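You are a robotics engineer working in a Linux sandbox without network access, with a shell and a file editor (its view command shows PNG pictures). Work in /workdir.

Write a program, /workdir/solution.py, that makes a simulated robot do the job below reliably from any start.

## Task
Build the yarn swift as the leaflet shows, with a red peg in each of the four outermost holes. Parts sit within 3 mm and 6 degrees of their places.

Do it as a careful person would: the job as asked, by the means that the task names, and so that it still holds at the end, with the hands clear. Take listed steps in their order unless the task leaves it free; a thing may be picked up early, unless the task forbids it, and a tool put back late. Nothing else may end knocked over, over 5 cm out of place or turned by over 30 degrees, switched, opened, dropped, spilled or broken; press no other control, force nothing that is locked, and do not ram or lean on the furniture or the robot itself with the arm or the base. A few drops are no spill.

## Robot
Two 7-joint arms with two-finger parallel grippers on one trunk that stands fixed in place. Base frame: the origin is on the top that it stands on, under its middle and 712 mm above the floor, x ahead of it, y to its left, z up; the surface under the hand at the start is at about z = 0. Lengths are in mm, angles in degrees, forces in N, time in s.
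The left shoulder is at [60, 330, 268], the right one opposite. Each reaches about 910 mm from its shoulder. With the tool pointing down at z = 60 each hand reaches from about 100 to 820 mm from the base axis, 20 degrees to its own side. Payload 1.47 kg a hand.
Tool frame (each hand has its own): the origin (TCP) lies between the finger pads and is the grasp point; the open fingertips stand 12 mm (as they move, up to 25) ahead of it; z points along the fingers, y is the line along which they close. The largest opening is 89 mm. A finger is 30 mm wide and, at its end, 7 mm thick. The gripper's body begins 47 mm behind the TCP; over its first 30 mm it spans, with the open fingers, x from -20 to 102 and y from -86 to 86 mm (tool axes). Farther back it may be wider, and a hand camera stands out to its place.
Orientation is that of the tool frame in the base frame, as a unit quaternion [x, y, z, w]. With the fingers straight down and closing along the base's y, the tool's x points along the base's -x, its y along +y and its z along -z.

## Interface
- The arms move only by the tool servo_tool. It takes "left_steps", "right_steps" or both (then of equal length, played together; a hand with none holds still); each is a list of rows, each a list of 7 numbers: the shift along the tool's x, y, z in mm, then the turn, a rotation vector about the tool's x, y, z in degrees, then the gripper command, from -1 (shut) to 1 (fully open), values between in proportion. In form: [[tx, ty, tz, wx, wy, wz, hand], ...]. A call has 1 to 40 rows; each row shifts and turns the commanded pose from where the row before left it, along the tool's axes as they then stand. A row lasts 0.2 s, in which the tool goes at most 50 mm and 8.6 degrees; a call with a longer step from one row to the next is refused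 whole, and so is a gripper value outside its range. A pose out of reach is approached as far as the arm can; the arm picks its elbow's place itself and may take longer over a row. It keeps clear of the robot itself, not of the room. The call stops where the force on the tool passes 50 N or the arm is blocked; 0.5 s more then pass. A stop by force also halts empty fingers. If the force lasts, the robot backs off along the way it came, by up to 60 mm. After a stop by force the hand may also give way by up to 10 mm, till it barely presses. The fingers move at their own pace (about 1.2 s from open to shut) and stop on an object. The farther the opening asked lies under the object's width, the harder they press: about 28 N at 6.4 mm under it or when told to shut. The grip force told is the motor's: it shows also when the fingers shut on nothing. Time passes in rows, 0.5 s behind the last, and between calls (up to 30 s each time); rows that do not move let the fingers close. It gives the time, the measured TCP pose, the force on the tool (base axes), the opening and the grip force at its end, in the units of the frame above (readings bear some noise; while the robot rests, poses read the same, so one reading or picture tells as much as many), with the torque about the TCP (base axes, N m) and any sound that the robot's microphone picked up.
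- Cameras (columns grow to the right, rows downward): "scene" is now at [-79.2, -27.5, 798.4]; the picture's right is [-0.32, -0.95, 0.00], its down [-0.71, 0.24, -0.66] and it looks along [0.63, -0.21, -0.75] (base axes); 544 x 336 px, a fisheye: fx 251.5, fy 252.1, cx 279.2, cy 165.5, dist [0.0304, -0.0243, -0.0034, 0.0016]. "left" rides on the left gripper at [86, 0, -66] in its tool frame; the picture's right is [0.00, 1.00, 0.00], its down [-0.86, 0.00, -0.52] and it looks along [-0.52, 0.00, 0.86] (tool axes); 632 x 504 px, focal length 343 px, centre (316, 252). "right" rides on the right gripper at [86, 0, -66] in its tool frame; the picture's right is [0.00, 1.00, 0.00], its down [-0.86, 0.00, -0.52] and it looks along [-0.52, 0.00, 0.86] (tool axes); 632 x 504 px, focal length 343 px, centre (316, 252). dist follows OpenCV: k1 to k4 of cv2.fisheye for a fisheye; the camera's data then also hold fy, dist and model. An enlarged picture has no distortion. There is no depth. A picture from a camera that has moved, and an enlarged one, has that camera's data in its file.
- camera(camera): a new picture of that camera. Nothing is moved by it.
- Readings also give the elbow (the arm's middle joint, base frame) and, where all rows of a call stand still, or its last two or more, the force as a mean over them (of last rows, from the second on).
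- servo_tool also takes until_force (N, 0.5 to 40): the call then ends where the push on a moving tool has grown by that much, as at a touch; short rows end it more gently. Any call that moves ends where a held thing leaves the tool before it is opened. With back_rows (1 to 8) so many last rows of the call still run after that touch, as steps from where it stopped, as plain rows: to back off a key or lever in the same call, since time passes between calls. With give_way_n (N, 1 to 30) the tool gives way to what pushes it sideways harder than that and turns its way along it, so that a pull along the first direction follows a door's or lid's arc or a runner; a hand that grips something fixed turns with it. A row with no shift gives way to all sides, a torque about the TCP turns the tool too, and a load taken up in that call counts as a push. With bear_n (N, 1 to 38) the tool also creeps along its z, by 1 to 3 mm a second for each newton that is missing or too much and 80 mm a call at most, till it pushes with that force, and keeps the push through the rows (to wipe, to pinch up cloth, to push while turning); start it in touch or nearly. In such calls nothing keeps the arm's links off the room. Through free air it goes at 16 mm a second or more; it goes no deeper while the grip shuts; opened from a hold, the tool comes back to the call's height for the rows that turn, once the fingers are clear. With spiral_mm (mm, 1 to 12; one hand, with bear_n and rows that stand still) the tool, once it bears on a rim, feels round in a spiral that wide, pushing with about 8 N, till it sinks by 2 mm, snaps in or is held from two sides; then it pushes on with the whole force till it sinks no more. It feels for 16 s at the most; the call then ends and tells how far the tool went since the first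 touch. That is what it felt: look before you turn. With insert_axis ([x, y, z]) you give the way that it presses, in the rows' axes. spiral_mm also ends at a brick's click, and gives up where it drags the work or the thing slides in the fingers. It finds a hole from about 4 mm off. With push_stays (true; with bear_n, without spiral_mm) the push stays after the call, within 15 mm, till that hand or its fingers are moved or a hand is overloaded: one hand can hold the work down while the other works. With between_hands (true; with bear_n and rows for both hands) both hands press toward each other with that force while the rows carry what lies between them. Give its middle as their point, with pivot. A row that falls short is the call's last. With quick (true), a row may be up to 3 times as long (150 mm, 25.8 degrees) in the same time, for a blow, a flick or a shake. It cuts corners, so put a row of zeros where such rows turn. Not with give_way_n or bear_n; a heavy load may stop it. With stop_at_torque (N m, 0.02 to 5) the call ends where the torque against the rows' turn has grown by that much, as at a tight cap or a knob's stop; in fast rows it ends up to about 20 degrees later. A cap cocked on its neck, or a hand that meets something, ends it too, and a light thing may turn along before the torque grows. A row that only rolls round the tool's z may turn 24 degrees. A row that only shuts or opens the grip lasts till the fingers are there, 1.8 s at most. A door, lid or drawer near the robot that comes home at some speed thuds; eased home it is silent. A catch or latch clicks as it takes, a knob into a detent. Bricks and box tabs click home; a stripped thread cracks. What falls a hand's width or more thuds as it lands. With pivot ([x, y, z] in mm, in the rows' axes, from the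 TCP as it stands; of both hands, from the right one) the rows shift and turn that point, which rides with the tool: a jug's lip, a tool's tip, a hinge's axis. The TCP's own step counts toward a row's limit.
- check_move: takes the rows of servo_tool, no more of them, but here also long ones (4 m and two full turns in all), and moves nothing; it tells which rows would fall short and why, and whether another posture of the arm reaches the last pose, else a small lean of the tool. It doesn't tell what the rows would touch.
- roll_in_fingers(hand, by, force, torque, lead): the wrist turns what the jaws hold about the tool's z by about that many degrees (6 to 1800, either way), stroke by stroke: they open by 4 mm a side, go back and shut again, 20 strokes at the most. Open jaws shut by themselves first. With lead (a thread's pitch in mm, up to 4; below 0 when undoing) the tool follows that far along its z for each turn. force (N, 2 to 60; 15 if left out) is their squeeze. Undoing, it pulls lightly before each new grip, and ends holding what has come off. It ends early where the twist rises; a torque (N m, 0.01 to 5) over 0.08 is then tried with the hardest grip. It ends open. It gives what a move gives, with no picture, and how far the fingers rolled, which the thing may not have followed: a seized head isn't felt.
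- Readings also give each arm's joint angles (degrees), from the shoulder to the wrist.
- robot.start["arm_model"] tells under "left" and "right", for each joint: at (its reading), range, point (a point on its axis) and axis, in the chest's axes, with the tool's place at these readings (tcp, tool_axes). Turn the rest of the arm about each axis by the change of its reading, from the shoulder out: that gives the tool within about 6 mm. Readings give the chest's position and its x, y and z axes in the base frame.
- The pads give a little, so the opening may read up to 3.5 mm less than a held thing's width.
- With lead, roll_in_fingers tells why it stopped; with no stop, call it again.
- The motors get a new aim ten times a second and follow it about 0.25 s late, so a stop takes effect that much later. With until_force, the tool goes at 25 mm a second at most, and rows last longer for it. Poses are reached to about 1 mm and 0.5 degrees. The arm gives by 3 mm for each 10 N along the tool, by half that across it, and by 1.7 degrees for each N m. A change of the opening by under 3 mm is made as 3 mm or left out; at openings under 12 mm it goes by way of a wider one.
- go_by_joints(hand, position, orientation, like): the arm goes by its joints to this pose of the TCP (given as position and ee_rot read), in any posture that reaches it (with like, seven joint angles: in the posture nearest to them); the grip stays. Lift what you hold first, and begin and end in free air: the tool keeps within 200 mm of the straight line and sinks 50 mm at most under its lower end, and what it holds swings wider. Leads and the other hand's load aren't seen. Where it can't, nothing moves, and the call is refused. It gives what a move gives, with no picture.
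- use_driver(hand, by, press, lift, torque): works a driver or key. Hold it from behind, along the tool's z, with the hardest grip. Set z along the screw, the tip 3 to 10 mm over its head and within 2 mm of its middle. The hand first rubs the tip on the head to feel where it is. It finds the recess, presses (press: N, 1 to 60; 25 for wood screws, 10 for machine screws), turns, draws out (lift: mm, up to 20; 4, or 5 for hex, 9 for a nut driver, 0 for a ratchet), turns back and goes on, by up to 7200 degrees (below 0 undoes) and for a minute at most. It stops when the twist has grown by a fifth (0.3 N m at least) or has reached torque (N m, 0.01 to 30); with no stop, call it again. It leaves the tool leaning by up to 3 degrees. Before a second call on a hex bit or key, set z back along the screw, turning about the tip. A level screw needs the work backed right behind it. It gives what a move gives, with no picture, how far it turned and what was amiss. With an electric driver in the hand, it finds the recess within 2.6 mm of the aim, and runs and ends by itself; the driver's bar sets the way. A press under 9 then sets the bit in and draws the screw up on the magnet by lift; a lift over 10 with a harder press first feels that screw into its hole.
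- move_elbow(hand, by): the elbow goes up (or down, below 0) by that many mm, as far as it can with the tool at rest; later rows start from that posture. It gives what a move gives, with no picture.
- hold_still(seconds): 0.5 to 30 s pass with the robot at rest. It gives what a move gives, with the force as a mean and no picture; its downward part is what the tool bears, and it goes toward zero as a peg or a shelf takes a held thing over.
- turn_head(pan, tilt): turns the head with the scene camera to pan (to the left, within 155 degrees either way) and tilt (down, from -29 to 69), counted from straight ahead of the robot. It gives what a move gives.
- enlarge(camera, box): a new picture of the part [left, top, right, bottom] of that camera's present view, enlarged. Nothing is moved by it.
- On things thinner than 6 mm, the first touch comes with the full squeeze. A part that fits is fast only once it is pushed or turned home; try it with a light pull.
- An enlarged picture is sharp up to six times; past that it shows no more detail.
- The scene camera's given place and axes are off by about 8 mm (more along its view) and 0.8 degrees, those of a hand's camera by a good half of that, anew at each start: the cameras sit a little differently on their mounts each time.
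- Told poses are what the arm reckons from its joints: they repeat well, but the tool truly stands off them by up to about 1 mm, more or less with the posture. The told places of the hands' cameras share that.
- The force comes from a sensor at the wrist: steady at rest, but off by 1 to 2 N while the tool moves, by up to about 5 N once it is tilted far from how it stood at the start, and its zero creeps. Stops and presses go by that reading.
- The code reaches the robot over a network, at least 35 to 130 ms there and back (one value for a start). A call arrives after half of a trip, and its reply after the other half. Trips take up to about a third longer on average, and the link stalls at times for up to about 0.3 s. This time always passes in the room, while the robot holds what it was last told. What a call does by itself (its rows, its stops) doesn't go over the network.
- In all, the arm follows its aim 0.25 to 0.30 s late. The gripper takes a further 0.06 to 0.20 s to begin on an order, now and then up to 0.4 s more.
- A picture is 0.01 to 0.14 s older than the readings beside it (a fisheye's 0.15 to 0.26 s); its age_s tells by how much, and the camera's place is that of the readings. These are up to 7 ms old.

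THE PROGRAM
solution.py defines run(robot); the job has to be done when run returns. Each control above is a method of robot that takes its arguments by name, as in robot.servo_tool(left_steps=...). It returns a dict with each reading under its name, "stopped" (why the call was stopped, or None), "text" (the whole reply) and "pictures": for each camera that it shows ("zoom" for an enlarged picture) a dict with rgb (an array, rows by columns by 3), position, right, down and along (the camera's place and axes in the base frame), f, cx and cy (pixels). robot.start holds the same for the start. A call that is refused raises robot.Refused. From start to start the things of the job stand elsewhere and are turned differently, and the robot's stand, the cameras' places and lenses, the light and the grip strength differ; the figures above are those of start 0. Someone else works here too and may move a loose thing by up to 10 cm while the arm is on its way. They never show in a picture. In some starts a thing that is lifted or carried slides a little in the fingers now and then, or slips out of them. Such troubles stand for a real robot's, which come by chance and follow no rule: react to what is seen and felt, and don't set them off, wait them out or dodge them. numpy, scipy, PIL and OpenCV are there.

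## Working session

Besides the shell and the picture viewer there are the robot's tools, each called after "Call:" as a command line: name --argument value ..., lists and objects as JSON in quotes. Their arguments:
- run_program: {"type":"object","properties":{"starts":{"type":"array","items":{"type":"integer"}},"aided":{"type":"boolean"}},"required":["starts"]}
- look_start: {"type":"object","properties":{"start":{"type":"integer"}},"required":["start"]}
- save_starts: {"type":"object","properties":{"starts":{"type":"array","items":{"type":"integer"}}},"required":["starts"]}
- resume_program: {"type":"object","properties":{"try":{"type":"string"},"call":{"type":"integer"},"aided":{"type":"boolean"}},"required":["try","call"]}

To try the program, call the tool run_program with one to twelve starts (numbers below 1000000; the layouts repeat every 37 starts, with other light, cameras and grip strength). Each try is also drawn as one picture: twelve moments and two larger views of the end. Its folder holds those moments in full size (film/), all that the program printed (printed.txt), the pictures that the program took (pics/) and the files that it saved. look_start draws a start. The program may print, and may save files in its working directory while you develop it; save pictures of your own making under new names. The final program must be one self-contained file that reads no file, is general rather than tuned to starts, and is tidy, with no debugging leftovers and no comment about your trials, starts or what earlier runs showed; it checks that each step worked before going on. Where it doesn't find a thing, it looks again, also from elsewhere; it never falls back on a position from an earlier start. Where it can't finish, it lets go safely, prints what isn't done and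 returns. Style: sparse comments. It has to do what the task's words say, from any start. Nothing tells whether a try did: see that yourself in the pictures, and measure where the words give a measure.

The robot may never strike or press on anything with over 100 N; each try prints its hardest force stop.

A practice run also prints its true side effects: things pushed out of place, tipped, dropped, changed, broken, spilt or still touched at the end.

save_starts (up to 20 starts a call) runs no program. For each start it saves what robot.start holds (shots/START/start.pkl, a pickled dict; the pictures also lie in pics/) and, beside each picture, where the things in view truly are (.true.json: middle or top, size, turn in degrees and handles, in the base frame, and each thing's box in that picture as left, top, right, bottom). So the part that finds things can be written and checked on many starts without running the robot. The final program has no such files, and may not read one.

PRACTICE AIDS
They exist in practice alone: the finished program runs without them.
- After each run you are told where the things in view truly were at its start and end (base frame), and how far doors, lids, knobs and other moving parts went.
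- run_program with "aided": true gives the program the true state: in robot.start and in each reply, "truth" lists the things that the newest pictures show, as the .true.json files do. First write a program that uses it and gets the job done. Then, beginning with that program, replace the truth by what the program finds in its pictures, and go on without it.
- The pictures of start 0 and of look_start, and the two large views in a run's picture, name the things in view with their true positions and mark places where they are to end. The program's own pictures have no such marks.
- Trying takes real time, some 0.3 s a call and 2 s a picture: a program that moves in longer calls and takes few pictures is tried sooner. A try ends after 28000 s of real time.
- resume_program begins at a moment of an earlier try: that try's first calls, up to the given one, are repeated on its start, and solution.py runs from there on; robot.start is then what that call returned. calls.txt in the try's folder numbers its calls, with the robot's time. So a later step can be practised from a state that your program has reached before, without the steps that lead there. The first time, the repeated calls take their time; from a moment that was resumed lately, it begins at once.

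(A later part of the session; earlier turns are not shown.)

Call:
run_program --starts '[18,19,20,21,23,24,25,27,29,30,31,32]' --aided true

```text
start 18: the program ran to its end; ended at 1121 s after 939 calls; force stops 0; side effects: none; picture: runs/034_start18/film.png
truly, at the start (base frame, mm): swift cross foot middle [384.0, -6.0, 18.0], turned -176.0 degrees; swift spindle middle [255.0, 0.0, 50.0], turned -90.0 degrees; swift collar middle [293.0, -135.0, 17.0], turned -178.0 degrees; plain swift arm middle [166.0, -62.0, 15.0], turned 88.0 degrees; teal swift arm middle [204.0, -573.0, 15.0], turned 90.0 degrees; swift peg middle [255.0, -530.0, 53.0], turned -90.0 degrees; swift peg middle [255.0, -615.0, 53.0], turned -90.0 degrees; swift peg middle [345.0, -530.0, 53.0], turned -90.0 degrees; swift peg middle [345.0, -615.0, 53.0], turned -90.0 degrees; jute pouch middle [635.0, -43.0, 310.0], turned -90.0 degrees; twine roll middle [623.0, -283.0, 246.0], turned -90.0 degrees; yarn swift leaflet middle [510.0, -300.0, 133.0], turned -90.0 degrees; twine roll middle [623.0, -283.0, 322.0], turned -90.0 degrees; twine roll middle [623.0, -347.0, 246.0], turned -90.0 degrees; big clear tub middle [623.0, -347.0, 296.0], turned -90.0 degrees; twine roll middle [623.0, -347.0, 322.0], turned -90.0 degrees
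truly, at the end (base frame, mm): swift cross foot middle [286.0, -298.0, 18.0], turned -179.0 degrees; swift spindle middle [285.0, -298.0, 54.0], turned -120.0 degrees; swift collar middle [286.0, -297.0, 41.0], turned 159.0 degrees; plain swift arm middle [285.0, -297.0, 61.0], turned -45.0 degrees; teal swift arm middle [285.0, -297.0, 61.0], turned -135.0 degrees; swift peg middle [400.0, -181.0, 103.0], turned -81.0 degrees; swift peg middle [167.0, -317.0, 17.0], turned 150.0 degrees; swift peg middle [135.0, -332.0, 17.0], turned -12.0 degrees; swift peg middle [212.0, -359.0, 16.0], turned -37.0 degrees; coloured pencil middle [610.0, -651.0, 308.0], turned -133.0 degrees; coloured pencil middle [610.0, -671.0, 308.0], turned -146.0 degrees; coloured pencil middle [617.0, -621.0, 307.0], turned 117.0 degrees; coloured pencil middle [616.0, -678.0, 307.0], turned -155.0 degrees; coloured pencil middle [623.0, -664.0, 305.0], turned 143.0 degrees; jute pouch middle [635.0, -642.0, 310.0], turned -90.0 degrees; coloured pencil middle [654.0, -633.0, 310.0], turned -10.0 degrees
truly, parts that move: left socket flap turns from 0 (shut) to 95 (open) degrees: -0 at the start, -0 to -0 on the way, -0 at the end
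Looking again: the peg isn't where it was put
Looking again: the peg isn't where it was put
Looking again: the peg sits too far askew in the fingers
Looking again: the peg isn't where it was seen
Looking again: the peg isn't where it was put
Not done: peg, peg, peg.

start 19: the program ran to its end; ended at 1120 s after 768 calls; force stops 0; side effects: none; picture: runs/034_start19/film.png
truly, at the start (base frame, mm): swift cross foot middle [308.0, 40.0, 17.0], turned -18.0 degrees; swift spindle middle [255.0, -50.0, 50.0], turned -90.0 degrees; swift collar middle [218.0, -171.0, 17.0], turned -52.0 degrees; plain swift arm middle [150.0, -155.0, 15.0], turned -90.0 degrees; teal swift arm middle [159.0, -614.0, 15.0], turned -103.0 degrees; swift peg middle [255.0, -580.0, 53.0], turned -90.0 degrees; swift peg middle [255.0, -665.0, 53.0], turned -90.0 degrees; swift peg middle [345.0, -580.0, 53.0], turned -90.0 degrees; swift peg middle [345.0, -665.0, 53.0], turned -90.0 degrees; felt pen middle [612.0, -80.0, 302.0], turned -99.0 degrees; felt pen middle [612.0, -124.0, 298.0], turned 56.0 degrees; jute pouch middle [635.0, -93.0, 310.0], turned -90.0 degrees; sealed crayon case middle [625.0, 136.0, 422.0], turned -90.0 degrees; twine roll middle [623.0, -333.0, 246.0], turned -90.0 degrees; twine roll middle [623.0, -333.0, 322.0], turned -90.0 degrees; yarn swift leaflet middle [510.0, -350.0, 133.0], turned -90.0 degrees
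truly, at the end (base frame, mm): swift cross foot middle [283.0, -348.0, 18.0], turned 0.0 degrees; swift spindle middle [283.0, -347.0, 54.0], turned -156.0 degrees; swift collar middle [283.0, -347.0, 41.0], turned -115.0 degrees; plain swift arm middle [283.0, -347.0, 61.0], turned 135.0 degrees; teal swift arm middle [284.0, -347.0, 61.0], turned 46.0 degrees; swift peg middle [114.0, -403.0, 13.0], turned 140.0 degrees; swift peg middle [-39.0, -699.0, 10.0], turned -54.0 degrees; swift peg middle [255.0, -581.0, 53.0], turned -90.0 degrees; jute pouch middle [635.0, -93.0, 310.0], turned -90.0 degrees; paper towel roll middle [590.0, 433.0, 302.0], turned 90.0 degrees; sealed crayon case middle [625.0, 136.0, 422.0], turned -90.0 degrees; twine roll middle [625.0, -333.0, 246.0], turned -91.0 degrees; left socket flap middle [579.0, 400.0, 4.0], turned to -0.0 degrees (shut 0.0, open 95.0); yarn swift leaflet middle [525.0, -353.0, 133.0], turned -93.0 degrees
truly, parts that move: left socket flap turns from 0 (shut) to 95 (open) degrees: -0 at the start, -0 to -0 on the way, -0 at the end
Looking again: the swift isn't as it was seen
Looking again: the fingers didn't shut on what they were to take
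Looking again: the fingers didn't shut on what they were to take
Looking again: the fingers didn't shut on what they were to take
Looking again: the fingers didn't shut on what they were to take
Looking again: the peg isn't where it was put
Looking again: the fingers didn't shut on what they were to take
Looking again: the fingers didn't shut on what they were to take
Stopped: too many attempts have failed
Not done: peg, peg, peg, the last check.

start 20: the program ran to its end; ended at 831 s after 570 calls; force stops 0; side effects: none; picture: runs/034_start20/film.png
truly, at the start (base frame, mm): swift cross foot middle [347.0, -87.0, 18.0], turned 91.0 degrees; swift spindle middle [255.0, 0.0, 50.0], turned -90.0 degrees; swift collar middle [349.0, -284.0, 17.0], turned 47.0 degrees; plain swift arm middle [150.0, -105.0, 15.0], turned -90.0 degrees; teal swift arm middle [171.0, -554.0, 15.0], turned -77.0 degrees; swift peg middle [255.0, -530.0, 53.0], turned -90.0 degrees; swift peg middle [255.0, -615.0, 53.0], turned -90.0 degrees; swift peg middle [345.0, -615.0, 53.0], turned -90.0 degrees; jute pouch middle [635.0, -43.0, 310.0], turned -90.0 degrees; twine roll middle [624.0, -283.0, 246.0], turned -90.0 degrees; yarn swift leaflet middle [510.0, -300.0, 133.0], turned -90.0 degrees; twine roll middle [624.0, -283.0, 322.0], turned -90.0 degrees; sealed crayon case middle [625.0, 187.0, 422.0], turned -90.0 degrees; twine roll middle [624.0, -347.0, 246.0], turned -90.0 degrees; big clear tub middle [624.0, -347.0, 296.0], turned -90.0 degrees; twine roll middle [624.0, -347.0, 322.0], turned -90.0 degrees
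truly, at the end (base frame, mm): swift cross foot middle [286.0, -299.0, 18.0], turned 0.0 degrees; swift spindle middle [285.0, -299.0, 54.0], turned -128.0 degrees; swift collar middle [285.0, -299.0, 41.0], turned 41.0 degrees; plain swift arm middle [285.0, -299.0, 61.0], turned 135.0 degrees; teal swift arm middle [285.0, -299.0, 61.0], turned 45.0 degrees; swift peg middle [391.0, -260.0, 18.0], turned -147.0 degrees; swift peg middle [402.0, -183.0, 101.0], turned -175.0 degrees; swift peg middle [137.0, -195.0, 17.0], turned 7.0 degrees; coloured pencil middle [610.0, -651.0, 308.0], turned -133.0 degrees; coloured pencil middle [617.0, -620.0, 307.0], turned 117.0 degrees; coloured pencil middle [616.0, -678.0, 307.0], turned -155.0 degrees; jute pouch middle [635.0, -642.0, 310.0], turned -90.0 degrees; coloured pencil middle [654.0, -633.0, 310.0], turned -10.0 degrees; paper towel roll middle [590.0, 483.0, 302.0], turned 90.0 degrees; felt pen middle [612.0, -832.0, 305.0], turned -52.0 degrees; felt pen middle [628.0, -825.0, 299.0], turned -117.0 degrees
truly, parts that move: left socket flap turns from 0 (shut) to 95 (open) degrees: -0 at the start, -0 to -0 on the way, -0 at the end
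Looking again: stopped in row 10 (right hand): the held thing left the tool; the commanded pose is now the measured one
Looking again: the peg isn't where it was put
Not done: peg, peg.

start 21: the program ran to its end; ended at 571 s after 411 calls; force stops 0; side effects: none; picture: runs/034_start21/film.png
truly, at the start (base frame, mm): swift cross foot middle [418.0, 156.0, 17.0], turned -156.0 degrees; swift spindle middle [255.0, 150.0, 50.0], turned -90.0 degrees; swift collar middle [269.0, 87.0, 17.0], turned -105.0 degrees; plain swift arm middle [158.0, -55.0, 15.0], turned -100.0 degrees; teal swift arm middle [163.0, -511.0, 15.0], turned 91.0 degrees; swift peg middle [255.0, -380.0, 53.0], turned -90.0 degrees; swift peg middle [255.0, -465.0, 53.0], turned -90.0 degrees; swift peg middle [345.0, -380.0, 53.0], turned -90.0 degrees; swift peg middle [345.0, -465.0, 53.0], turned -90.0 degrees; yarn swift leaflet middle [510.0, -150.0, 133.0], turned -90.0 degrees; twine roll middle [624.0, -133.0, 246.0], turned -90.0 degrees; twine roll middle [624.0, -133.0, 322.0], turned -90.0 degrees; felt pen middle [613.0, 136.0, 298.0], turned -100.0 degrees; big clear tub middle [624.0, -197.0, 296.0], turned -90.0 degrees; twine roll middle [624.0, -197.0, 246.0], turned -90.0 degrees; jute pouch middle [635.0, 107.0, 310.0], turned -90.0 degrees
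truly, at the end (base frame, mm): swift cross foot middle [285.0, -150.0, 18.0], turned 180.0 degrees; swift spindle middle [285.0, -150.0, 54.0], turned -120.0 degrees; swift collar middle [285.0, -150.0, 41.0], turned -127.0 degrees; plain swift arm middle [285.0, -150.0, 61.0], turned 135.0 degrees; teal swift arm middle [285.0, -150.0, 61.0], turned -135.0 degrees; swift peg middle [402.0, -34.0, 101.0], turned -30.0 degrees; swift peg middle [170.0, -33.0, 101.0], turned 15.0 degrees; swift peg middle [168.0, -266.0, 101.0], turned -45.0 degrees; swift peg middle [401.0, -267.0, 101.0], turned -60.0 degrees; felt pen middle [613.0, 136.0, 298.0], turned -100.0 degrees; felt pen middle [612.0, 120.0, 302.0], turned -99.0 degrees; felt pen middle [612.0, 105.0, 302.0], turned 50.0 degrees; jute pouch middle [635.0, 107.0, 310.0], turned -90.0 degrees; paper towel roll middle [590.0, 633.0, 302.0], turned 90.0 degrees; sealed crayon case middle [625.0, 337.0, 422.0], turned -90.0 degrees; left socket flap middle [579.0, 600.0, 4.0], turned to -0.0 degrees (shut 0.0, open 95.0)
truly, parts that move: left socket flap turns from 0 (shut) to 95 (open) degrees: -0 at the start, -0 to -0 on the way, -0 at the end
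Looking again: the cross foot sits too far askew in the fingers
The yarn swift is built.

start 23: the program ran to its end; ended at 498 s after 357 calls; force stops 0; side effects: none; picture: runs/034_start23/film.png
truly, at the start (base frame, mm): swift cross foot middle [369.0, -6.0, 18.0], turned 114.0 degrees; swift collar middle [293.0, -170.0, 17.0], turned -19.0 degrees; plain swift arm middle [150.0, -155.0, 15.0], turned -90.0 degrees; teal swift arm middle [141.0, -616.0, 15.0], turned -96.0 degrees; swift peg middle [255.0, -580.0, 53.0], turned -90.0 degrees; swift peg middle [255.0, -665.0, 53.0], turned -90.0 degrees; swift peg middle [345.0, -580.0, 53.0], turned -90.0 degrees; swift peg middle [345.0, -665.0, 53.0], turned -90.0 degrees; felt pen middle [612.0, -80.0, 302.0], turned -99.0 degrees; felt pen middle [612.0, -95.0, 302.0], turned 50.0 degrees; felt pen middle [612.0, -124.0, 298.0], turned 56.0 degrees; jute pouch middle [635.0, -93.0, 310.0], turned -90.0 degrees; felt pen middle [629.0, -113.0, 295.0], turned -165.0 degrees; sealed crayon case middle [625.0, 136.0, 422.0], turned -90.0 degrees; twine roll middle [623.0, -333.0, 322.0], turned -90.0 degrees; twine roll middle [623.0, -333.0, 246.0], turned -90.0 degrees
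truly, at the end (base frame, mm): swift cross foot middle [285.0, -350.0, 18.0], turned 0.0 degrees; swift spindle middle [285.0, -350.0, 54.0], turned -146.0 degrees; swift collar middle [285.0, -349.0, 41.0], turned -62.0 degrees; plain swift arm middle [285.0, -350.0, 61.0], turned 135.0 degrees; teal swift arm middle [284.0, -350.0, 61.0], turned 45.0 degrees; swift peg middle [400.0, -233.0, 103.0], turned -14.0 degrees; swift peg middle [401.0, -467.0, 101.0], turned -46.0 degrees; swift peg middle [168.0, -468.0, 99.0], turned -105.0 degrees; swift peg middle [169.0, -233.0, 101.0], turned 0.0 degrees; coloured pencil middle [610.0, -701.0, 308.0], turned -133.0 degrees; coloured pencil middle [610.0, -721.0, 308.0], turned -146.0 degrees; coloured pencil middle [617.0, -671.0, 307.0], turned 117.0 degrees; coloured pencil middle [616.0, -728.0, 307.0], turned -155.0 degrees; jute pouch middle [635.0, -692.0, 310.0], turned -90.0 degrees; paper towel roll middle [590.0, 433.0, 302.0], turned 90.0 degrees; coloured pencil middle [654.0, -683.0, 310.0], turned -10.0 degrees
truly, parts that move: left socket flap turns from 0 (shut) to 95 (open) degrees: -0 at the start, -0 to -0 on the way, -0 at the end
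The yarn swift is built.

start 24: the program ran to its end; ended at 656 s after 443 calls; force stops 0; side effects: none; picture: runs/034_start24/film.png
truly, at the start (base frame, mm): swift cross foot middle [400.0, -14.0, 18.0], turned 136.0 degrees; swift spindle middle [255.0, -50.0, 50.0], turned -90.0 degrees; swift collar middle [369.0, -288.0, 17.0], turned 112.0 degrees; plain swift arm middle [148.0, -103.0, 15.0], turned 91.0 degrees; teal swift arm middle [150.0, -545.0, 15.0], turned -90.0 degrees; swift peg middle [255.0, -580.0, 53.0], turned -90.0 degrees; swift peg middle [255.0, -665.0, 53.0], turned -90.0 degrees; swift peg middle [345.0, -580.0, 53.0], turned -90.0 degrees; swift peg middle [345.0, -665.0, 53.0], turned -90.0 degrees; jute pouch middle [635.0, -93.0, 310.0], turned -90.0 degrees; twine roll middle [623.0, -333.0, 246.0], turned -90.0 degrees; twine roll middle [623.0, -333.0, 322.0], turned -90.0 degrees; sealed crayon case middle [625.0, 136.0, 422.0], turned -90.0 degrees; yarn swift leaflet middle [510.0, -350.0, 133.0], turned -90.0 degrees; big clear tub middle [623.0, -397.0, 296.0], turned -90.0 degrees; twine roll middle [623.0, -397.0, 246.0], turned -90.0 degrees
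truly, at the end (base frame, mm): swift cross foot middle [285.0, -350.0, 18.0], turned 180.0 degrees; swift spindle middle [285.0, -350.0, 54.0], turned -147.0 degrees; swift collar middle [285.0, -350.0, 41.0], turned 98.0 degrees; plain swift arm middle [284.0, -350.0, 61.0], turned -45.0 degrees; teal swift arm middle [285.0, -350.0, 61.0], turned 45.0 degrees; swift peg middle [402.0, -233.0, 101.0], turned 106.0 degrees; swift peg middle [400.0, -467.0, 101.0], turned -47.0 degrees; swift peg middle [168.0, -466.0, 101.0], turned -116.0 degrees; swift peg middle [169.0, -232.0, 101.0], turned 0.0 degrees; coloured pencil middle [610.0, -663.0, 308.0], turned -167.0 degrees; coloured pencil middle [610.0, -701.0, 308.0], turned -133.0 degrees; coloured pencil middle [617.0, -671.0, 307.0], turned 117.0 degrees; coloured pencil middle [616.0, -728.0, 307.0], turned -155.0 degrees; coloured pencil middle [623.0, -714.0, 305.0], turned 143.0 degrees; jute pouch middle [635.0, -692.0, 310.0], turned -90.0 degrees; paper towel roll middle [590.0, 433.0, 302.0], turned 90.0 degrees
truly, parts that move: left socket flap turns from 0 (shut) to 95 (open) degrees: -0 at the start, -0 to -0 on the way, -0 at the end
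The yarn swift is built.

start 25: the program ran to its end; ended at 902 s after 612 calls; force stops 1, the hardest at 50 N; side effects: none; picture: runs/034_start25/film.png
truly, at the start (base frame, mm): swift cross foot middle [367.0, -15.0, 18.0], turned -132.0 degrees; swift spindle middle [255.0, -50.0, 50.0], turned -90.0 degrees; swift collar middle [214.0, -315.0, 17.0], turned 43.0 degrees; plain swift arm middle [150.0, -155.0, 15.0], turned -90.0 degrees; teal swift arm middle [150.0, -545.0, 15.0], turned -90.0 degrees; swift peg middle [255.0, -580.0, 53.0], turned -90.0 degrees; swift peg middle [255.0, -665.0, 53.0], turned -90.0 degrees; swift peg middle [345.0, -580.0, 53.0], turned -90.0 degrees; swift peg middle [345.0, -665.0, 53.0], turned -90.0 degrees; felt pen middle [612.0, -124.0, 298.0], turned 56.0 degrees; felt pen middle [625.0, -99.0, 298.0], turned -103.0 degrees; jute pouch middle [635.0, -93.0, 310.0], turned -90.0 degrees; felt pen middle [629.0, -113.0, 295.0], turned -165.0 degrees; sealed crayon case middle [625.0, 136.0, 422.0], turned -90.0 degrees; twine roll middle [623.0, -333.0, 246.0], turned -90.0 degrees; yarn swift leaflet middle [510.0, -350.0, 133.0], turned -90.0 degrees
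truly, at the end (base frame, mm): swift cross foot middle [284.0, -351.0, 18.0], turned 179.0 degrees; swift spindle middle [284.0, -350.0, 54.0], turned -147.0 degrees; swift collar middle [284.0, -350.0, 41.0], turned 34.0 degrees; plain swift arm middle [284.0, -350.0, 61.0], turned 135.0 degrees; teal swift arm middle [284.0, -350.0, 61.0], turned 45.0 degrees; swift peg middle [290.0, -706.0, 17.0], turned -73.0 degrees; swift peg middle [150.0, -605.0, 17.0], turned -136.0 degrees; swift peg middle [44.0, -405.0, 10.0], turned 97.0 degrees; swift peg middle [344.0, -664.0, 53.0], turned -90.0 degrees; paper towel roll middle [590.0, 433.0, 302.0], turned 90.0 degrees; jute pouch middle [635.0, -93.0, 310.0], turned -90.0 degrees; sealed crayon case middle [625.0, 136.0, 422.0], turned -90.0 degrees; twine roll middle [623.0, -333.0, 322.0], turned -90.0 degrees; twine roll middle [623.0, -333.0, 246.0], turned -90.0 degrees; left socket flap middle [579.0, 400.0, 4.0], turned to -0.0 degrees (shut 0.0, open 95.0); yarn swift leaflet middle [515.0, -350.0, 133.0], turned -89.0 degrees
truly, parts that move: left socket flap turns from 0 (shut) to 95 (open) degrees: -0 at the start, -0 to -0 on the way, -0 at the end
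Looking again: stopped in row 1 (right hand): the force on the tool passed its limit at 50 N (the readings are from after the stop); the commanded pose is now the measured one
Looking again: the fingers didn't shut on what they were to take
Looking again: stopped in row 5 (right hand): the held thing left the tool; the commanded pose is now the measured one
Looking again: the fingers didn't shut on what they were to take
Looking again: the fingers didn't shut on what they were to take
Looking again: the fingers didn't shut on what they were to take
Looking again: the fingers didn't shut on what they were to take
Looking again: stopped in row 6 (right hand): the held thing left the tool; the commanded pose is now the measured one
Looking again: the fingers didn't shut on what they were to take
Looking again: the fingers met something above the peg
Stopped: too many attempts have failed
Not done: peg, peg, peg, peg, the last check.

start 27: the program ran to its end; ended at 531 s after 388 calls; force stops 0; side effects: none; picture: runs/034_start27/film.png
truly, at the start (base frame, mm): swift cross foot middle [377.0, 211.0, 17.0], turned -86.0 degrees; swift collar middle [246.0, 89.0, 17.0], turned 101.0 degrees; plain swift arm middle [150.0, 45.0, 15.0], turned -90.0 degrees; teal swift arm middle [171.0, -465.0, 15.0], turned -98.0 degrees; swift peg middle [255.0, -380.0, 53.0], turned -90.0 degrees; swift peg middle [255.0, -465.0, 53.0], turned -90.0 degrees; swift peg middle [345.0, -380.0, 53.0], turned -90.0 degrees; swift peg middle [345.0, -465.0, 53.0], turned -90.0 degrees; twine roll middle [624.0, -133.0, 246.0], turned -90.0 degrees; twine roll middle [624.0, -197.0, 322.0], turned -90.0 degrees; big tub lid middle [624.0, -197.0, 394.0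], turned -90.0 degrees; felt pen middle [612.0, 76.0, 298.0], turned 56.0 degrees; big clear tub middle [624.0, -197.0, 296.0], turned -90.0 degrees; twine roll middle [624.0, -197.0, 246.0], turned -90.0 degrees; felt pen middle [612.0, 105.0, 302.0], turned 50.0 degrees; felt pen middle [629.0, 87.0, 295.0], turned -165.0 degrees
truly, at the end (base frame, mm): swift cross foot middle [285.0, -151.0, 18.0], turned -180.0 degrees; swift spindle middle [285.0, -151.0, 54.0], turned -122.0 degrees; swift collar middle [285.0, -152.0, 41.0], turned 66.0 degrees; plain swift arm middle [285.0, -151.0, 61.0], turned 135.0 degrees; teal swift arm middle [285.0, -151.0, 61.0], turned 45.0 degrees; swift peg middle [402.0, -34.0, 99.0], turned -31.0 degrees; swift peg middle [169.0, -33.0, 101.0], turned 18.0 degrees; swift peg middle [168.0, -267.0, 103.0], turned -47.0 degrees; swift peg middle [400.0, -268.0, 101.0], turned -59.0 degrees; felt pen middle [613.0, 136.0, 298.0], turned -100.0 degrees; felt pen middle [612.0, 120.0, 302.0], turned -99.0 degrees; felt pen middle [612.0, 105.0, 302.0], turned 50.0 degrees; jute pouch middle [635.0, 107.0, 310.0], turned -90.0 degrees; paper towel roll middle [590.0, 633.0, 302.0], turned 90.0 degrees; sealed crayon case middle [625.0, 337.0, 422.0], turned -90.0 degrees; twine roll middle [624.0, -133.0, 246.0], turned -90.0 degrees
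truly, parts that move: left socket flap turns from 0 (shut) to 95 (open) degrees: -0 at the start, -0 to -0 on the way, -0 at the end
Looking again: the fingers met something above the peg
The yarn swift is built.

start 29: the program ran to its end; ended at 507 s after 369 calls; force stops 0; side effects: none; picture: runs/034_start29/film.png
truly, at the start (base frame, mm): swift cross foot middle [383.0, 81.0, 18.0], turned -116.0 degrees; swift spindle middle [255.0, 50.0, 50.0], turned -90.0 degrees; swift collar middle [371.0, -169.0, 17.0], turned 33.0 degrees; plain swift arm middle [158.0, 9.0, 15.0], turned 75.0 degrees; teal swift arm middle [182.0, -571.0, 15.0], turned 91.0 degrees; swift peg middle [255.0, -480.0, 53.0], turned -90.0 degrees; swift peg middle [255.0, -565.0, 53.0], turned -90.0 degrees; swift peg middle [345.0, -480.0, 53.0], turned -90.0 degrees; swift peg middle [345.0, -565.0, 53.0], turned -90.0 degrees; jute pouch middle [635.0, 7.0, 310.0], turned -90.0 degrees; twine roll middle [624.0, -233.0, 246.0], turned -90.0 degrees; yarn swift leaflet middle [510.0, -250.0, 133.0], turned -90.0 degrees; twine roll middle [624.0, -233.0, 322.0], turned -90.0 degrees; twine roll middle [624.0, -297.0, 246.0], turned -90.0 degrees; big clear tub middle [624.0, -297.0, 296.0], turned -90.0 degrees; twine roll middle [624.0, -297.0, 322.0], turned -90.0 degrees
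truly, at the end (base frame, mm): swift cross foot middle [285.0, -250.0, 18.0], turned -180.0 degrees; swift spindle middle [285.0, -250.0, 54.0], turned -135.0 degrees; swift collar middle [285.0, -250.0, 41.0], turned 3.0 degrees; plain swift arm middle [286.0, -250.0, 61.0], turned -45.0 degrees; teal swift arm middle [286.0, -250.0, 61.0], turned -135.0 degrees; swift peg middle [403.0, -134.0, 101.0], turned -30.0 degrees; swift peg middle [170.0, -133.0, 101.0], turned 15.0 degrees; swift peg middle [402.0, -368.0, 101.0], turned -60.0 degrees; felt pen middle [612.0, -24.0, 298.0], turned 56.0 degrees; jute pouch middle [635.0, 7.0, 310.0], turned -90.0 degrees; paper towel roll middle [590.0, 533.0, 302.0], turned 90.0 degrees; sealed crayon case middle [625.0, 237.0, 422.0], turned -90.0 degrees; twine roll middle [624.0, -233.0, 246.0], turned -90.0 degrees; left socket flap middle [578.0, 500.0, 4.0], turned to -0.0 degrees (shut 0.0, open 95.0); yarn swift leaflet middle [510.0, -250.0, 133.0], turned -90.0 degrees
truly, parts that move: left socket flap turns from 0 (shut) to 95 (open) degrees: -0 at the start, -0 to -0 on the way, -0 at the end
Looking again: the collar isn't where it was seen
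The yarn swift is built.

start 30: the program ran to its end; ended at 252 s after 158 calls; force stops 0; side effects: none; picture: runs/034_start30/film.png
truly, at the start (base frame, mm): swift cross foot middle [416.0, 194.0, 17.0], turned -169.0 degrees; swift spindle middle [255.0, 150.0, 50.0], turned -90.0 degrees; swift collar middle [211.0, 242.0, 15.0], turned -115.0 degrees; plain swift arm middle [150.0, 45.0, 15.0], turned -90.0 degrees; teal swift arm middle [175.0, -461.0, 15.0], turned -102.0 degrees; swift peg middle [255.0, -380.0, 53.0], turned -90.0 degrees; swift peg middle [255.0, -465.0, 53.0], turned -90.0 degrees; swift peg middle [345.0, -380.0, 53.0], turned -90.0 degrees; swift peg middle [345.0, -465.0, 53.0], turned -90.0 degrees; felt pen middle [612.0, 105.0, 302.0], turned 50.0 degrees; felt pen middle [629.0, 87.0, 295.0], turned -165.0 degrees; felt pen middle [612.0, 120.0, 302.0], turned -99.0 degrees; felt pen middle [638.0, 96.0, 298.0], turned -89.0 degrees; twine roll middle [624.0, -133.0, 322.0], turned -90.0 degrees; felt pen middle [613.0, 136.0, 298.0], turned -100.0 degrees; jute pouch middle [635.0, 107.0, 310.0], turned -90.0 degrees
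truly, at the end (base frame, mm): swift cross foot middle [285.0, -150.0, 18.0], turned -180.0 degrees; swift collar middle [212.0, 243.0, 15.0], turned -114.0 degrees; plain swift arm middle [150.0, 45.0, 15.0], turned -90.0 degrees; teal swift arm middle [175.0, -461.0, 15.0], turned -102.0 degrees; paper towel roll middle [590.0, 633.0, 302.0], turned 90.0 degrees; sealed crayon case middle [625.0, 337.0, 422.0], turned -90.0 degrees; left socket flap middle [579.0, 600.0, 4.0], turned to -0.0 degrees (shut 0.0, open 95.0); felt pen middle [613.0, 136.0, 298.0], turned -100.0 degrees; felt pen middle [612.0, 120.0, 302.0], turned -99.0 degrees; felt pen middle [612.0, 105.0, 302.0], turned 50.0 degrees; felt pen middle [612.0, 76.0, 298.0], turned 56.0 degrees; jute pouch middle [635.0, 107.0, 310.0], turned -90.0 degrees; swift bottom foot middle [285.0, -150.0, 18.0], turned -90.0 degrees
truly, parts that move: left socket flap turns from 0 (shut) to 95 (open) degrees: -0 at the start, -0 to -0 on the way, -0 at the end
Looking again: there is no way to the collar
Looking again: there is no way for the collar
Stopped: the hand can't get to where it sees the board
Not done: collar, plain arm, teal arm, peg, peg, peg, peg, the last check.

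start 31: the program ran to its end; ended at 547 s after 393 calls; force stops 0; side effects: none; picture: runs/034_start31/film.png
truly, at the start (base frame, mm): swift cross foot middle [385.0, -7.0, 18.0], turned 131.0 degrees; swift collar middle [355.0, -335.0, 17.0], turned 102.0 degrees; plain swift arm middle [150.0, -155.0, 15.0], turned -90.0 degrees; teal swift arm middle [150.0, -545.0, 15.0], turned -90.0 degrees; swift peg middle [255.0, -580.0, 53.0], turned -90.0 degrees; swift peg middle [255.0, -665.0, 53.0], turned -90.0 degrees; swift peg middle [345.0, -580.0, 53.0], turned -90.0 degrees; swift peg middle [345.0, -665.0, 53.0], turned -90.0 degrees; felt pen middle [612.0, -80.0, 302.0], turned -99.0 degrees; felt pen middle [612.0, -95.0, 302.0], turned 50.0 degrees; felt pen middle [612.0, -124.0, 298.0], turned 56.0 degrees; felt pen middle [629.0, -113.0, 295.0], turned -165.0 degrees; jute pouch middle [635.0, -93.0, 310.0], turned -90.0 degrees; sealed crayon case middle [625.0, 137.0, 422.0], turned -90.0 degrees; twine roll middle [624.0, -333.0, 322.0], turned -90.0 degrees; twine roll middle [624.0, -333.0, 246.0], turned -90.0 degrees
truly, at the end (base frame, mm): swift cross foot middle [285.0, -350.0, 18.0], turned 0.0 degrees; swift spindle middle [285.0, -350.0, 54.0], turned -149.0 degrees; swift collar middle [285.0, -349.0, 41.0], turned 92.0 degrees; plain swift arm middle [286.0, -350.0, 61.0], turned 135.0 degrees; teal swift arm middle [286.0, -350.0, 61.0], turned 45.0 degrees; swift peg middle [403.0, -233.0, 101.0], turned -16.0 degrees; swift peg middle [403.0, -466.0, 101.0], turned -44.0 degrees; swift peg middle [168.0, -466.0, 101.0], turned -105.0 degrees; swift peg middle [169.0, -234.0, 101.0], turned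 0.0 degrees; coloured pencil middle [610.0, -663.0, 308.0], turned -167.0 degrees; coloured pencil middle [610.0, -701.0, 308.0], turned -133.0 degrees; coloured pencil middle [617.0, -670.0, 307.0], turned 117.0 degrees; coloured pencil middle [616.0, -728.0, 307.0], turned -155.0 degrees; coloured pencil middle [623.0, -714.0, 305.0], turned 143.0 degrees; jute pouch middle [635.0, -692.0, 310.0], turned -90.0 degrees; paper towel roll middle [590.0, 433.0, 302.0], turned 90.0 degrees
truly, parts that move: left socket flap turns from 0 (shut) to 95 (open) degrees: -0 at the start, -0 to -0 on the way, -0 at the end
The yarn swift is built.

start 32: the program ran to its end; ended at 828 s after 687 calls; force stops 0; side effects: none; picture: runs/034_start32/film.png
truly, at the start (base frame, mm): swift cross foot middle [397.0, 3.0, 18.0], turned -123.0 degrees; swift spindle middle [255.0, -50.0, 50.0], turned -90.0 degrees; swift collar middle [346.0, -403.0, 17.0], turned 3.0 degrees; plain swift arm middle [150.0, -155.0, 15.0], turned -90.0 degrees; teal swift arm middle [153.0, -607.0, 15.0], turned 71.0 degrees; swift peg middle [255.0, -580.0, 53.0], turned -90.0 degrees; swift peg middle [255.0, -665.0, 53.0], turned -90.0 degrees; swift peg middle [345.0, -580.0, 53.0], turned -90.0 degrees; swift peg middle [345.0, -665.0, 53.0], turned -90.0 degrees; jute pouch middle [635.0, -93.0, 310.0], turned -90.0 degrees; twine roll middle [624.0, -333.0, 246.0], turned -90.0 degrees; yarn swift leaflet middle [510.0, -350.0, 133.0], turned -90.0 degrees; twine roll middle [624.0, -333.0, 322.0], turned -90.0 degrees; sealed crayon case middle [625.0, 137.0, 422.0], turned -90.0 degrees; twine roll middle [624.0, -397.0, 246.0], turned -90.0 degrees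; big clear tub middle [624.0, -397.0, 296.0], turned -90.0 degrees
truly, at the end (base frame, mm): swift cross foot middle [286.0, -350.0, 18.0], turned -180.0 degrees; swift spindle middle [285.0, -350.0, 54.0], turned -146.0 degrees; swift collar middle [285.0, -350.0, 41.0], turned 9.0 degrees; plain swift arm middle [285.0, -350.0, 61.0], turned 135.0 degrees; teal swift arm middle [285.0, -351.0, 61.0], turned -135.0 degrees; swift peg middle [402.0, -234.0, 101.0], turned -88.0 degrees; swift peg middle [169.0, -467.0, 101.0], turned -76.0 degrees; swift peg middle [-96.0, -479.0, 11.0], turned 19.0 degrees; swift peg middle [401.0, -467.0, 101.0], turned -61.0 degrees; felt pen middle [613.0, -64.0, 298.0], turned -100.0 degrees; jute pouch middle [635.0, -93.0, 310.0], turned -90.0 degrees; paper towel roll middle [590.0, 433.0, 302.0], turned 90.0 degrees; twine roll middle [624.0, -333.0, 322.0], turned -90.0 degrees; twine roll middle [624.0, -333.0, 246.0], turned -90.0 degrees; sealed crayon case middle [625.0, 137.0, 422.0], turned -90.0 degrees; yarn swift leaflet middle [510.0, -350.0, 133.0], turned -90.0 degrees
truly, parts that move: left socket flap turns from 0 (shut) to 95 (open) degrees: -0 at the start, -0 to -0 on the way, -0 at the end; middle desk unit top drawer slides from 0 (shut) to 313 (open) mm: 0 at the start, 0 to 0 on the way, 0 at the end; middle desk unit second drawer slides from 0 (shut) to 313 (open) mm: 0 at the start, 0 to 0 on the way, 0 at the end
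Looking again: the peg isn't where it was put
Not done: peg.
```

```bash
cd /workdir && ls && wc -l src/*.py && cat lg.sh ev.sh
```

```text
build.py
dev
ev.sh
lg.sh
mont.py
pics
runs
shots
solution.py
src
src_bak1
src_bak2
src_bak3
start0
tab.py
  130 src/a_geometry.py
  166 src/b_shapes.py
  174 src/c_vision.py
  173 src/d_search.py
  188 src/e_arm.py
  413 src/f_bench.py
  428 src/g_handle.py
  147 src/h_job.py
   14 src/z_run.py
 1833 total
#!/bin/bash
# compact log view: lg.sh RUN [from-regex] [lines]
sed -n "/${2:-.}/,\$p" runs/$1/log.txt | sed -E -e 's/\.0([], ])/\1/g' -e 's/  +/ /g' -e 's/\[ /[/g' -e 's/ \]/]/g' -e 's/the force on the tool changed by as much as was asked; the commanded pose now lies on the row.s line, as far along as the tool got/TOUCH/' -e 's/stopped in row ([0-9]+) \((left|right) hand\):/r\1/' -e 's/the held thing left the tool;[^[]*/LEFT THE TOOL /' -e 's/, / /g' | cut -c1-${W:-190} | head -${3:-60}
#!/bin/bash
# events only: ev.sh RUN [from-regex] [lines]
W=${W:-160} ./lg.sh $1 "${2:-=====}" 5000 | grep -E "plan |set aside|TROUBLE|find |LEFT|limit|CRASH|real |no way|thud|MISS|\] [0-9][0-9]+ 0\.|DROP" | awk '{k=$3 $4; if (k==p) n++; else {if(n>1) print "   (x" n+1 ")"; n=0}; if (n<2) print; p=k}' | head -${3:-40}
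```

```bash
cd /workdir && cat src/h_job.py src/z_run.py
```

```text
# ---------------------------------------------------------------- the job

class Job(Handler):
    def open_seats(self):
        """The seats that are to be filled next. The teal arm gets both its pegs first."""
        done, pegs = self.steps_done(), self.stands[0].pose[:3, 3]
        holes = [hole for hole in self.holes if not self.is_filled(hole)]
        return self.stack[done:done + 1] or sorted(
            (hole for hole in holes if hole.base is holes[-1].base),
            key=lambda hole: -norm(hole.pose[:3, 3] - pegs))

    def room_for(self, seat):
        """The space that has to be free for a seat; for a bar, down to the mat."""
        pose = seat.pose if seat.base is self.foot or self.steps_done() > 3 else (
            self.stack[3].pose @ seat.offset)
        l, w, h = seat.shape.half
        return box((-l, l), (-w, w), (-h + 8 if seat.shape.is_round else -60, 100)).moved(pose)

    def free_stands(self, part):
        return [stand for stand in self.stands if stand.shape is part.shape
                and not any(stand.is_near(other) for other in self.parts if other is not self.held)]

    def free_spots(self, part):
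        """Seats where a part can lie out of the way with the same side up, the best first."""
        shape, up = part.shape, part.pose[2, :3]
        if shape in (PEG, SPINDLE) and is_upright(part.pose):
            return self.free_stands(part)
        if shape.is_round:
            rest = turn(y=0 if is_upright(part.pose) else 90)
        else:
            rest = turn(x=90 * round(heading(up[::-1]) / 90))
        body = apply(rest, shape.body)
        places = np.array([shift(x, y) @ turn(z=yaw) for x in range(-110, 111, 22)
                           for y in range(-520, 521, 26) for yaw in range(0, 360, 30)])
        points = apply(places, body[::len(body) // 50 | 1])
        over_mat = (np.abs(points[..., :2]) < (150, 390)).all(-1).mean(1)
        places[:, 2, 3] = MAT_TOP * (over_mat > 0) - body[:, 2].min()
        poses = self.board @ places @ rest
        points = apply(poses, shape.body[::len(body) // 50 | 1])
        taken = self.obstacles(part) + [self.room_for(seat) for seat in self.stack]
        room = np.min([solid.distance(points).min(1) for solid in taken], 0)
        reach = norm(poses[:, :3, 3] - self.arm.base)
        scores = (np.minimum(room, 70 if shape.is_round else 45)
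                  - norm(poses[:, :3, 3] - part.centre) / 25
                  - np.maximum(0, np.maximum(240 - reach, reach - 600)) / 2)
        scores[(room < 10) | (over_mat > 0) & (over_mat < 0.8)] = -np.inf
        spots = []
        while len(spots) < 16 and np.isfinite(scores.max()):
            best = scores.argmax()
            spots.append(Seat(shape, None, poses[best]))
            scores[norm(points - points[best]).max(1) < 50] = -np.inf
        return spots

    def set_aside(self, part):
        note('set aside', part.name)  #D
        return self.transfer(part, self.free_spots(part))

    def clear_round(self, solids, margin, but):
        """Sets aside a loose part that lies within the margin of the solids, if there is one."""
        return any(self.set_aside(other) for other in self.loose_parts()
                   if other is not but and other.pose is not None
                   and not self.is_mounted(other)
                   and not is_clear([other.pose], other.shape.body, solids, margin))

    def hunt(self, part):
        """Looks for a part from other sides, and beyond the ends of the board."""
        for x, spin, span in ((115, None, 600), (-10, 75, 450), (-10, -75, 450), (115, None, 250)):
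            self.take_stock(self.survey(x, spin, span))
            if part.pose is not None:
                return True
        return False

    def fill(self, seats):
        """Does one thing toward filling one of the seats; tells whether there was any to do."""
        def urgency(part):
            return (part.pose is None, not any(seat.is_near(part) for seat in seats),
                    any(stand.is_near(part) for stand in self.stands))

        for part in sorted((p for p in self.loose_parts() if p.shape is seats[0].shape), key=urgency):
            note('=====', part.name)  #D
            if part.pose is None:
                return self.hunt(part)
            room = [self.room_for(seats[0])]
            if (self.clear_round(room, 4, part)
                    or self.transfer(part, seats)
                    or self.turn_over(part) and (self.transfer(part, seats) or self.set_aside(part))
                    or self.clear_round(part.solids, 40, part)
                    or self.clear_round(room, 30, part)
                    or self.set_aside(part)):
                return True
        return False

    def set_down(self):
        """Puts the held part back in a stand or on a free spot."""
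        self.close_look(None, apply(self.arm.pose, self.in_hand[:3, 3]))
        part, grip = self.held, inv(self.in_hand)
        for _, seat in sorted(self.puts(grip, self.free_spots(part)), key=lambda put: put[0])[:60]:
            if self.has_room(part, seat, grip, self.width) and self.carry(seat):
                return self.insert(seat)

    def free_hand(self):
        """Lets go of whatever is held, gently, and takes the hand up."""
        arm = self.arm
        with suppress(Trouble):
            self.dismiss_helper()
        with suppress(Trouble):
            if self.is_holding():
                self.set_down()
        with suppress(Trouble):
            if self.is_holding():
                arm.move([lifted(arm.pose, 25 - arm.pose[2, 3])], stride=4, touch=3)
        self.held = None
        if arm.grip_command == -1:
            arm.set_fingers(arm.opening + 12)
        for _ in range(2):
            with suppress(Trouble):
                arm.move([lifted(arm.pose, max(0, 220 - arm.pose[2, 3]))], stride=20)
                arm.raise_elbow()
                return

    def build(self):
        """Works until a fresh look shows all seats filled, or nothing more can be tried."""
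        fresh, record = True, 0
        while self.setbacks < 10:
            seats = self.open_seats()
            if len(self.built_parts()) > record:
                record, self.setbacks = len(self.built_parts()), 0
            else:
                self.setbacks += 1
            try:
                if seats and self.fill(seats):
                    fresh = False
                    continue
                if fresh:
                    return
            except Trouble as trouble:
                print(f"Looking again: {trouble}")
                note('TROUBLE', trouble)  #D
            self.free_hand()
            self.take_stock(self.survey())
            fresh = True
        raise Trouble("too many attempts have failed")

    def undone(self):
        return [part.name for part in self.loose_parts()] if self.parts else ["all parts"]


def run(robot):
    job = Job(robot)
    try:
        job.start()
        job.build()
        missing = job.undone()
    except (Trouble, robot.Refused) as trouble:
        print(f"Stopped: {trouble}")
        if job.parts:
            job.free_hand()
        missing = job.undone() + ["the last check"]
    print(f"Not done: {', '.join(missing)}." if missing else "The yarn swift is built.")
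```

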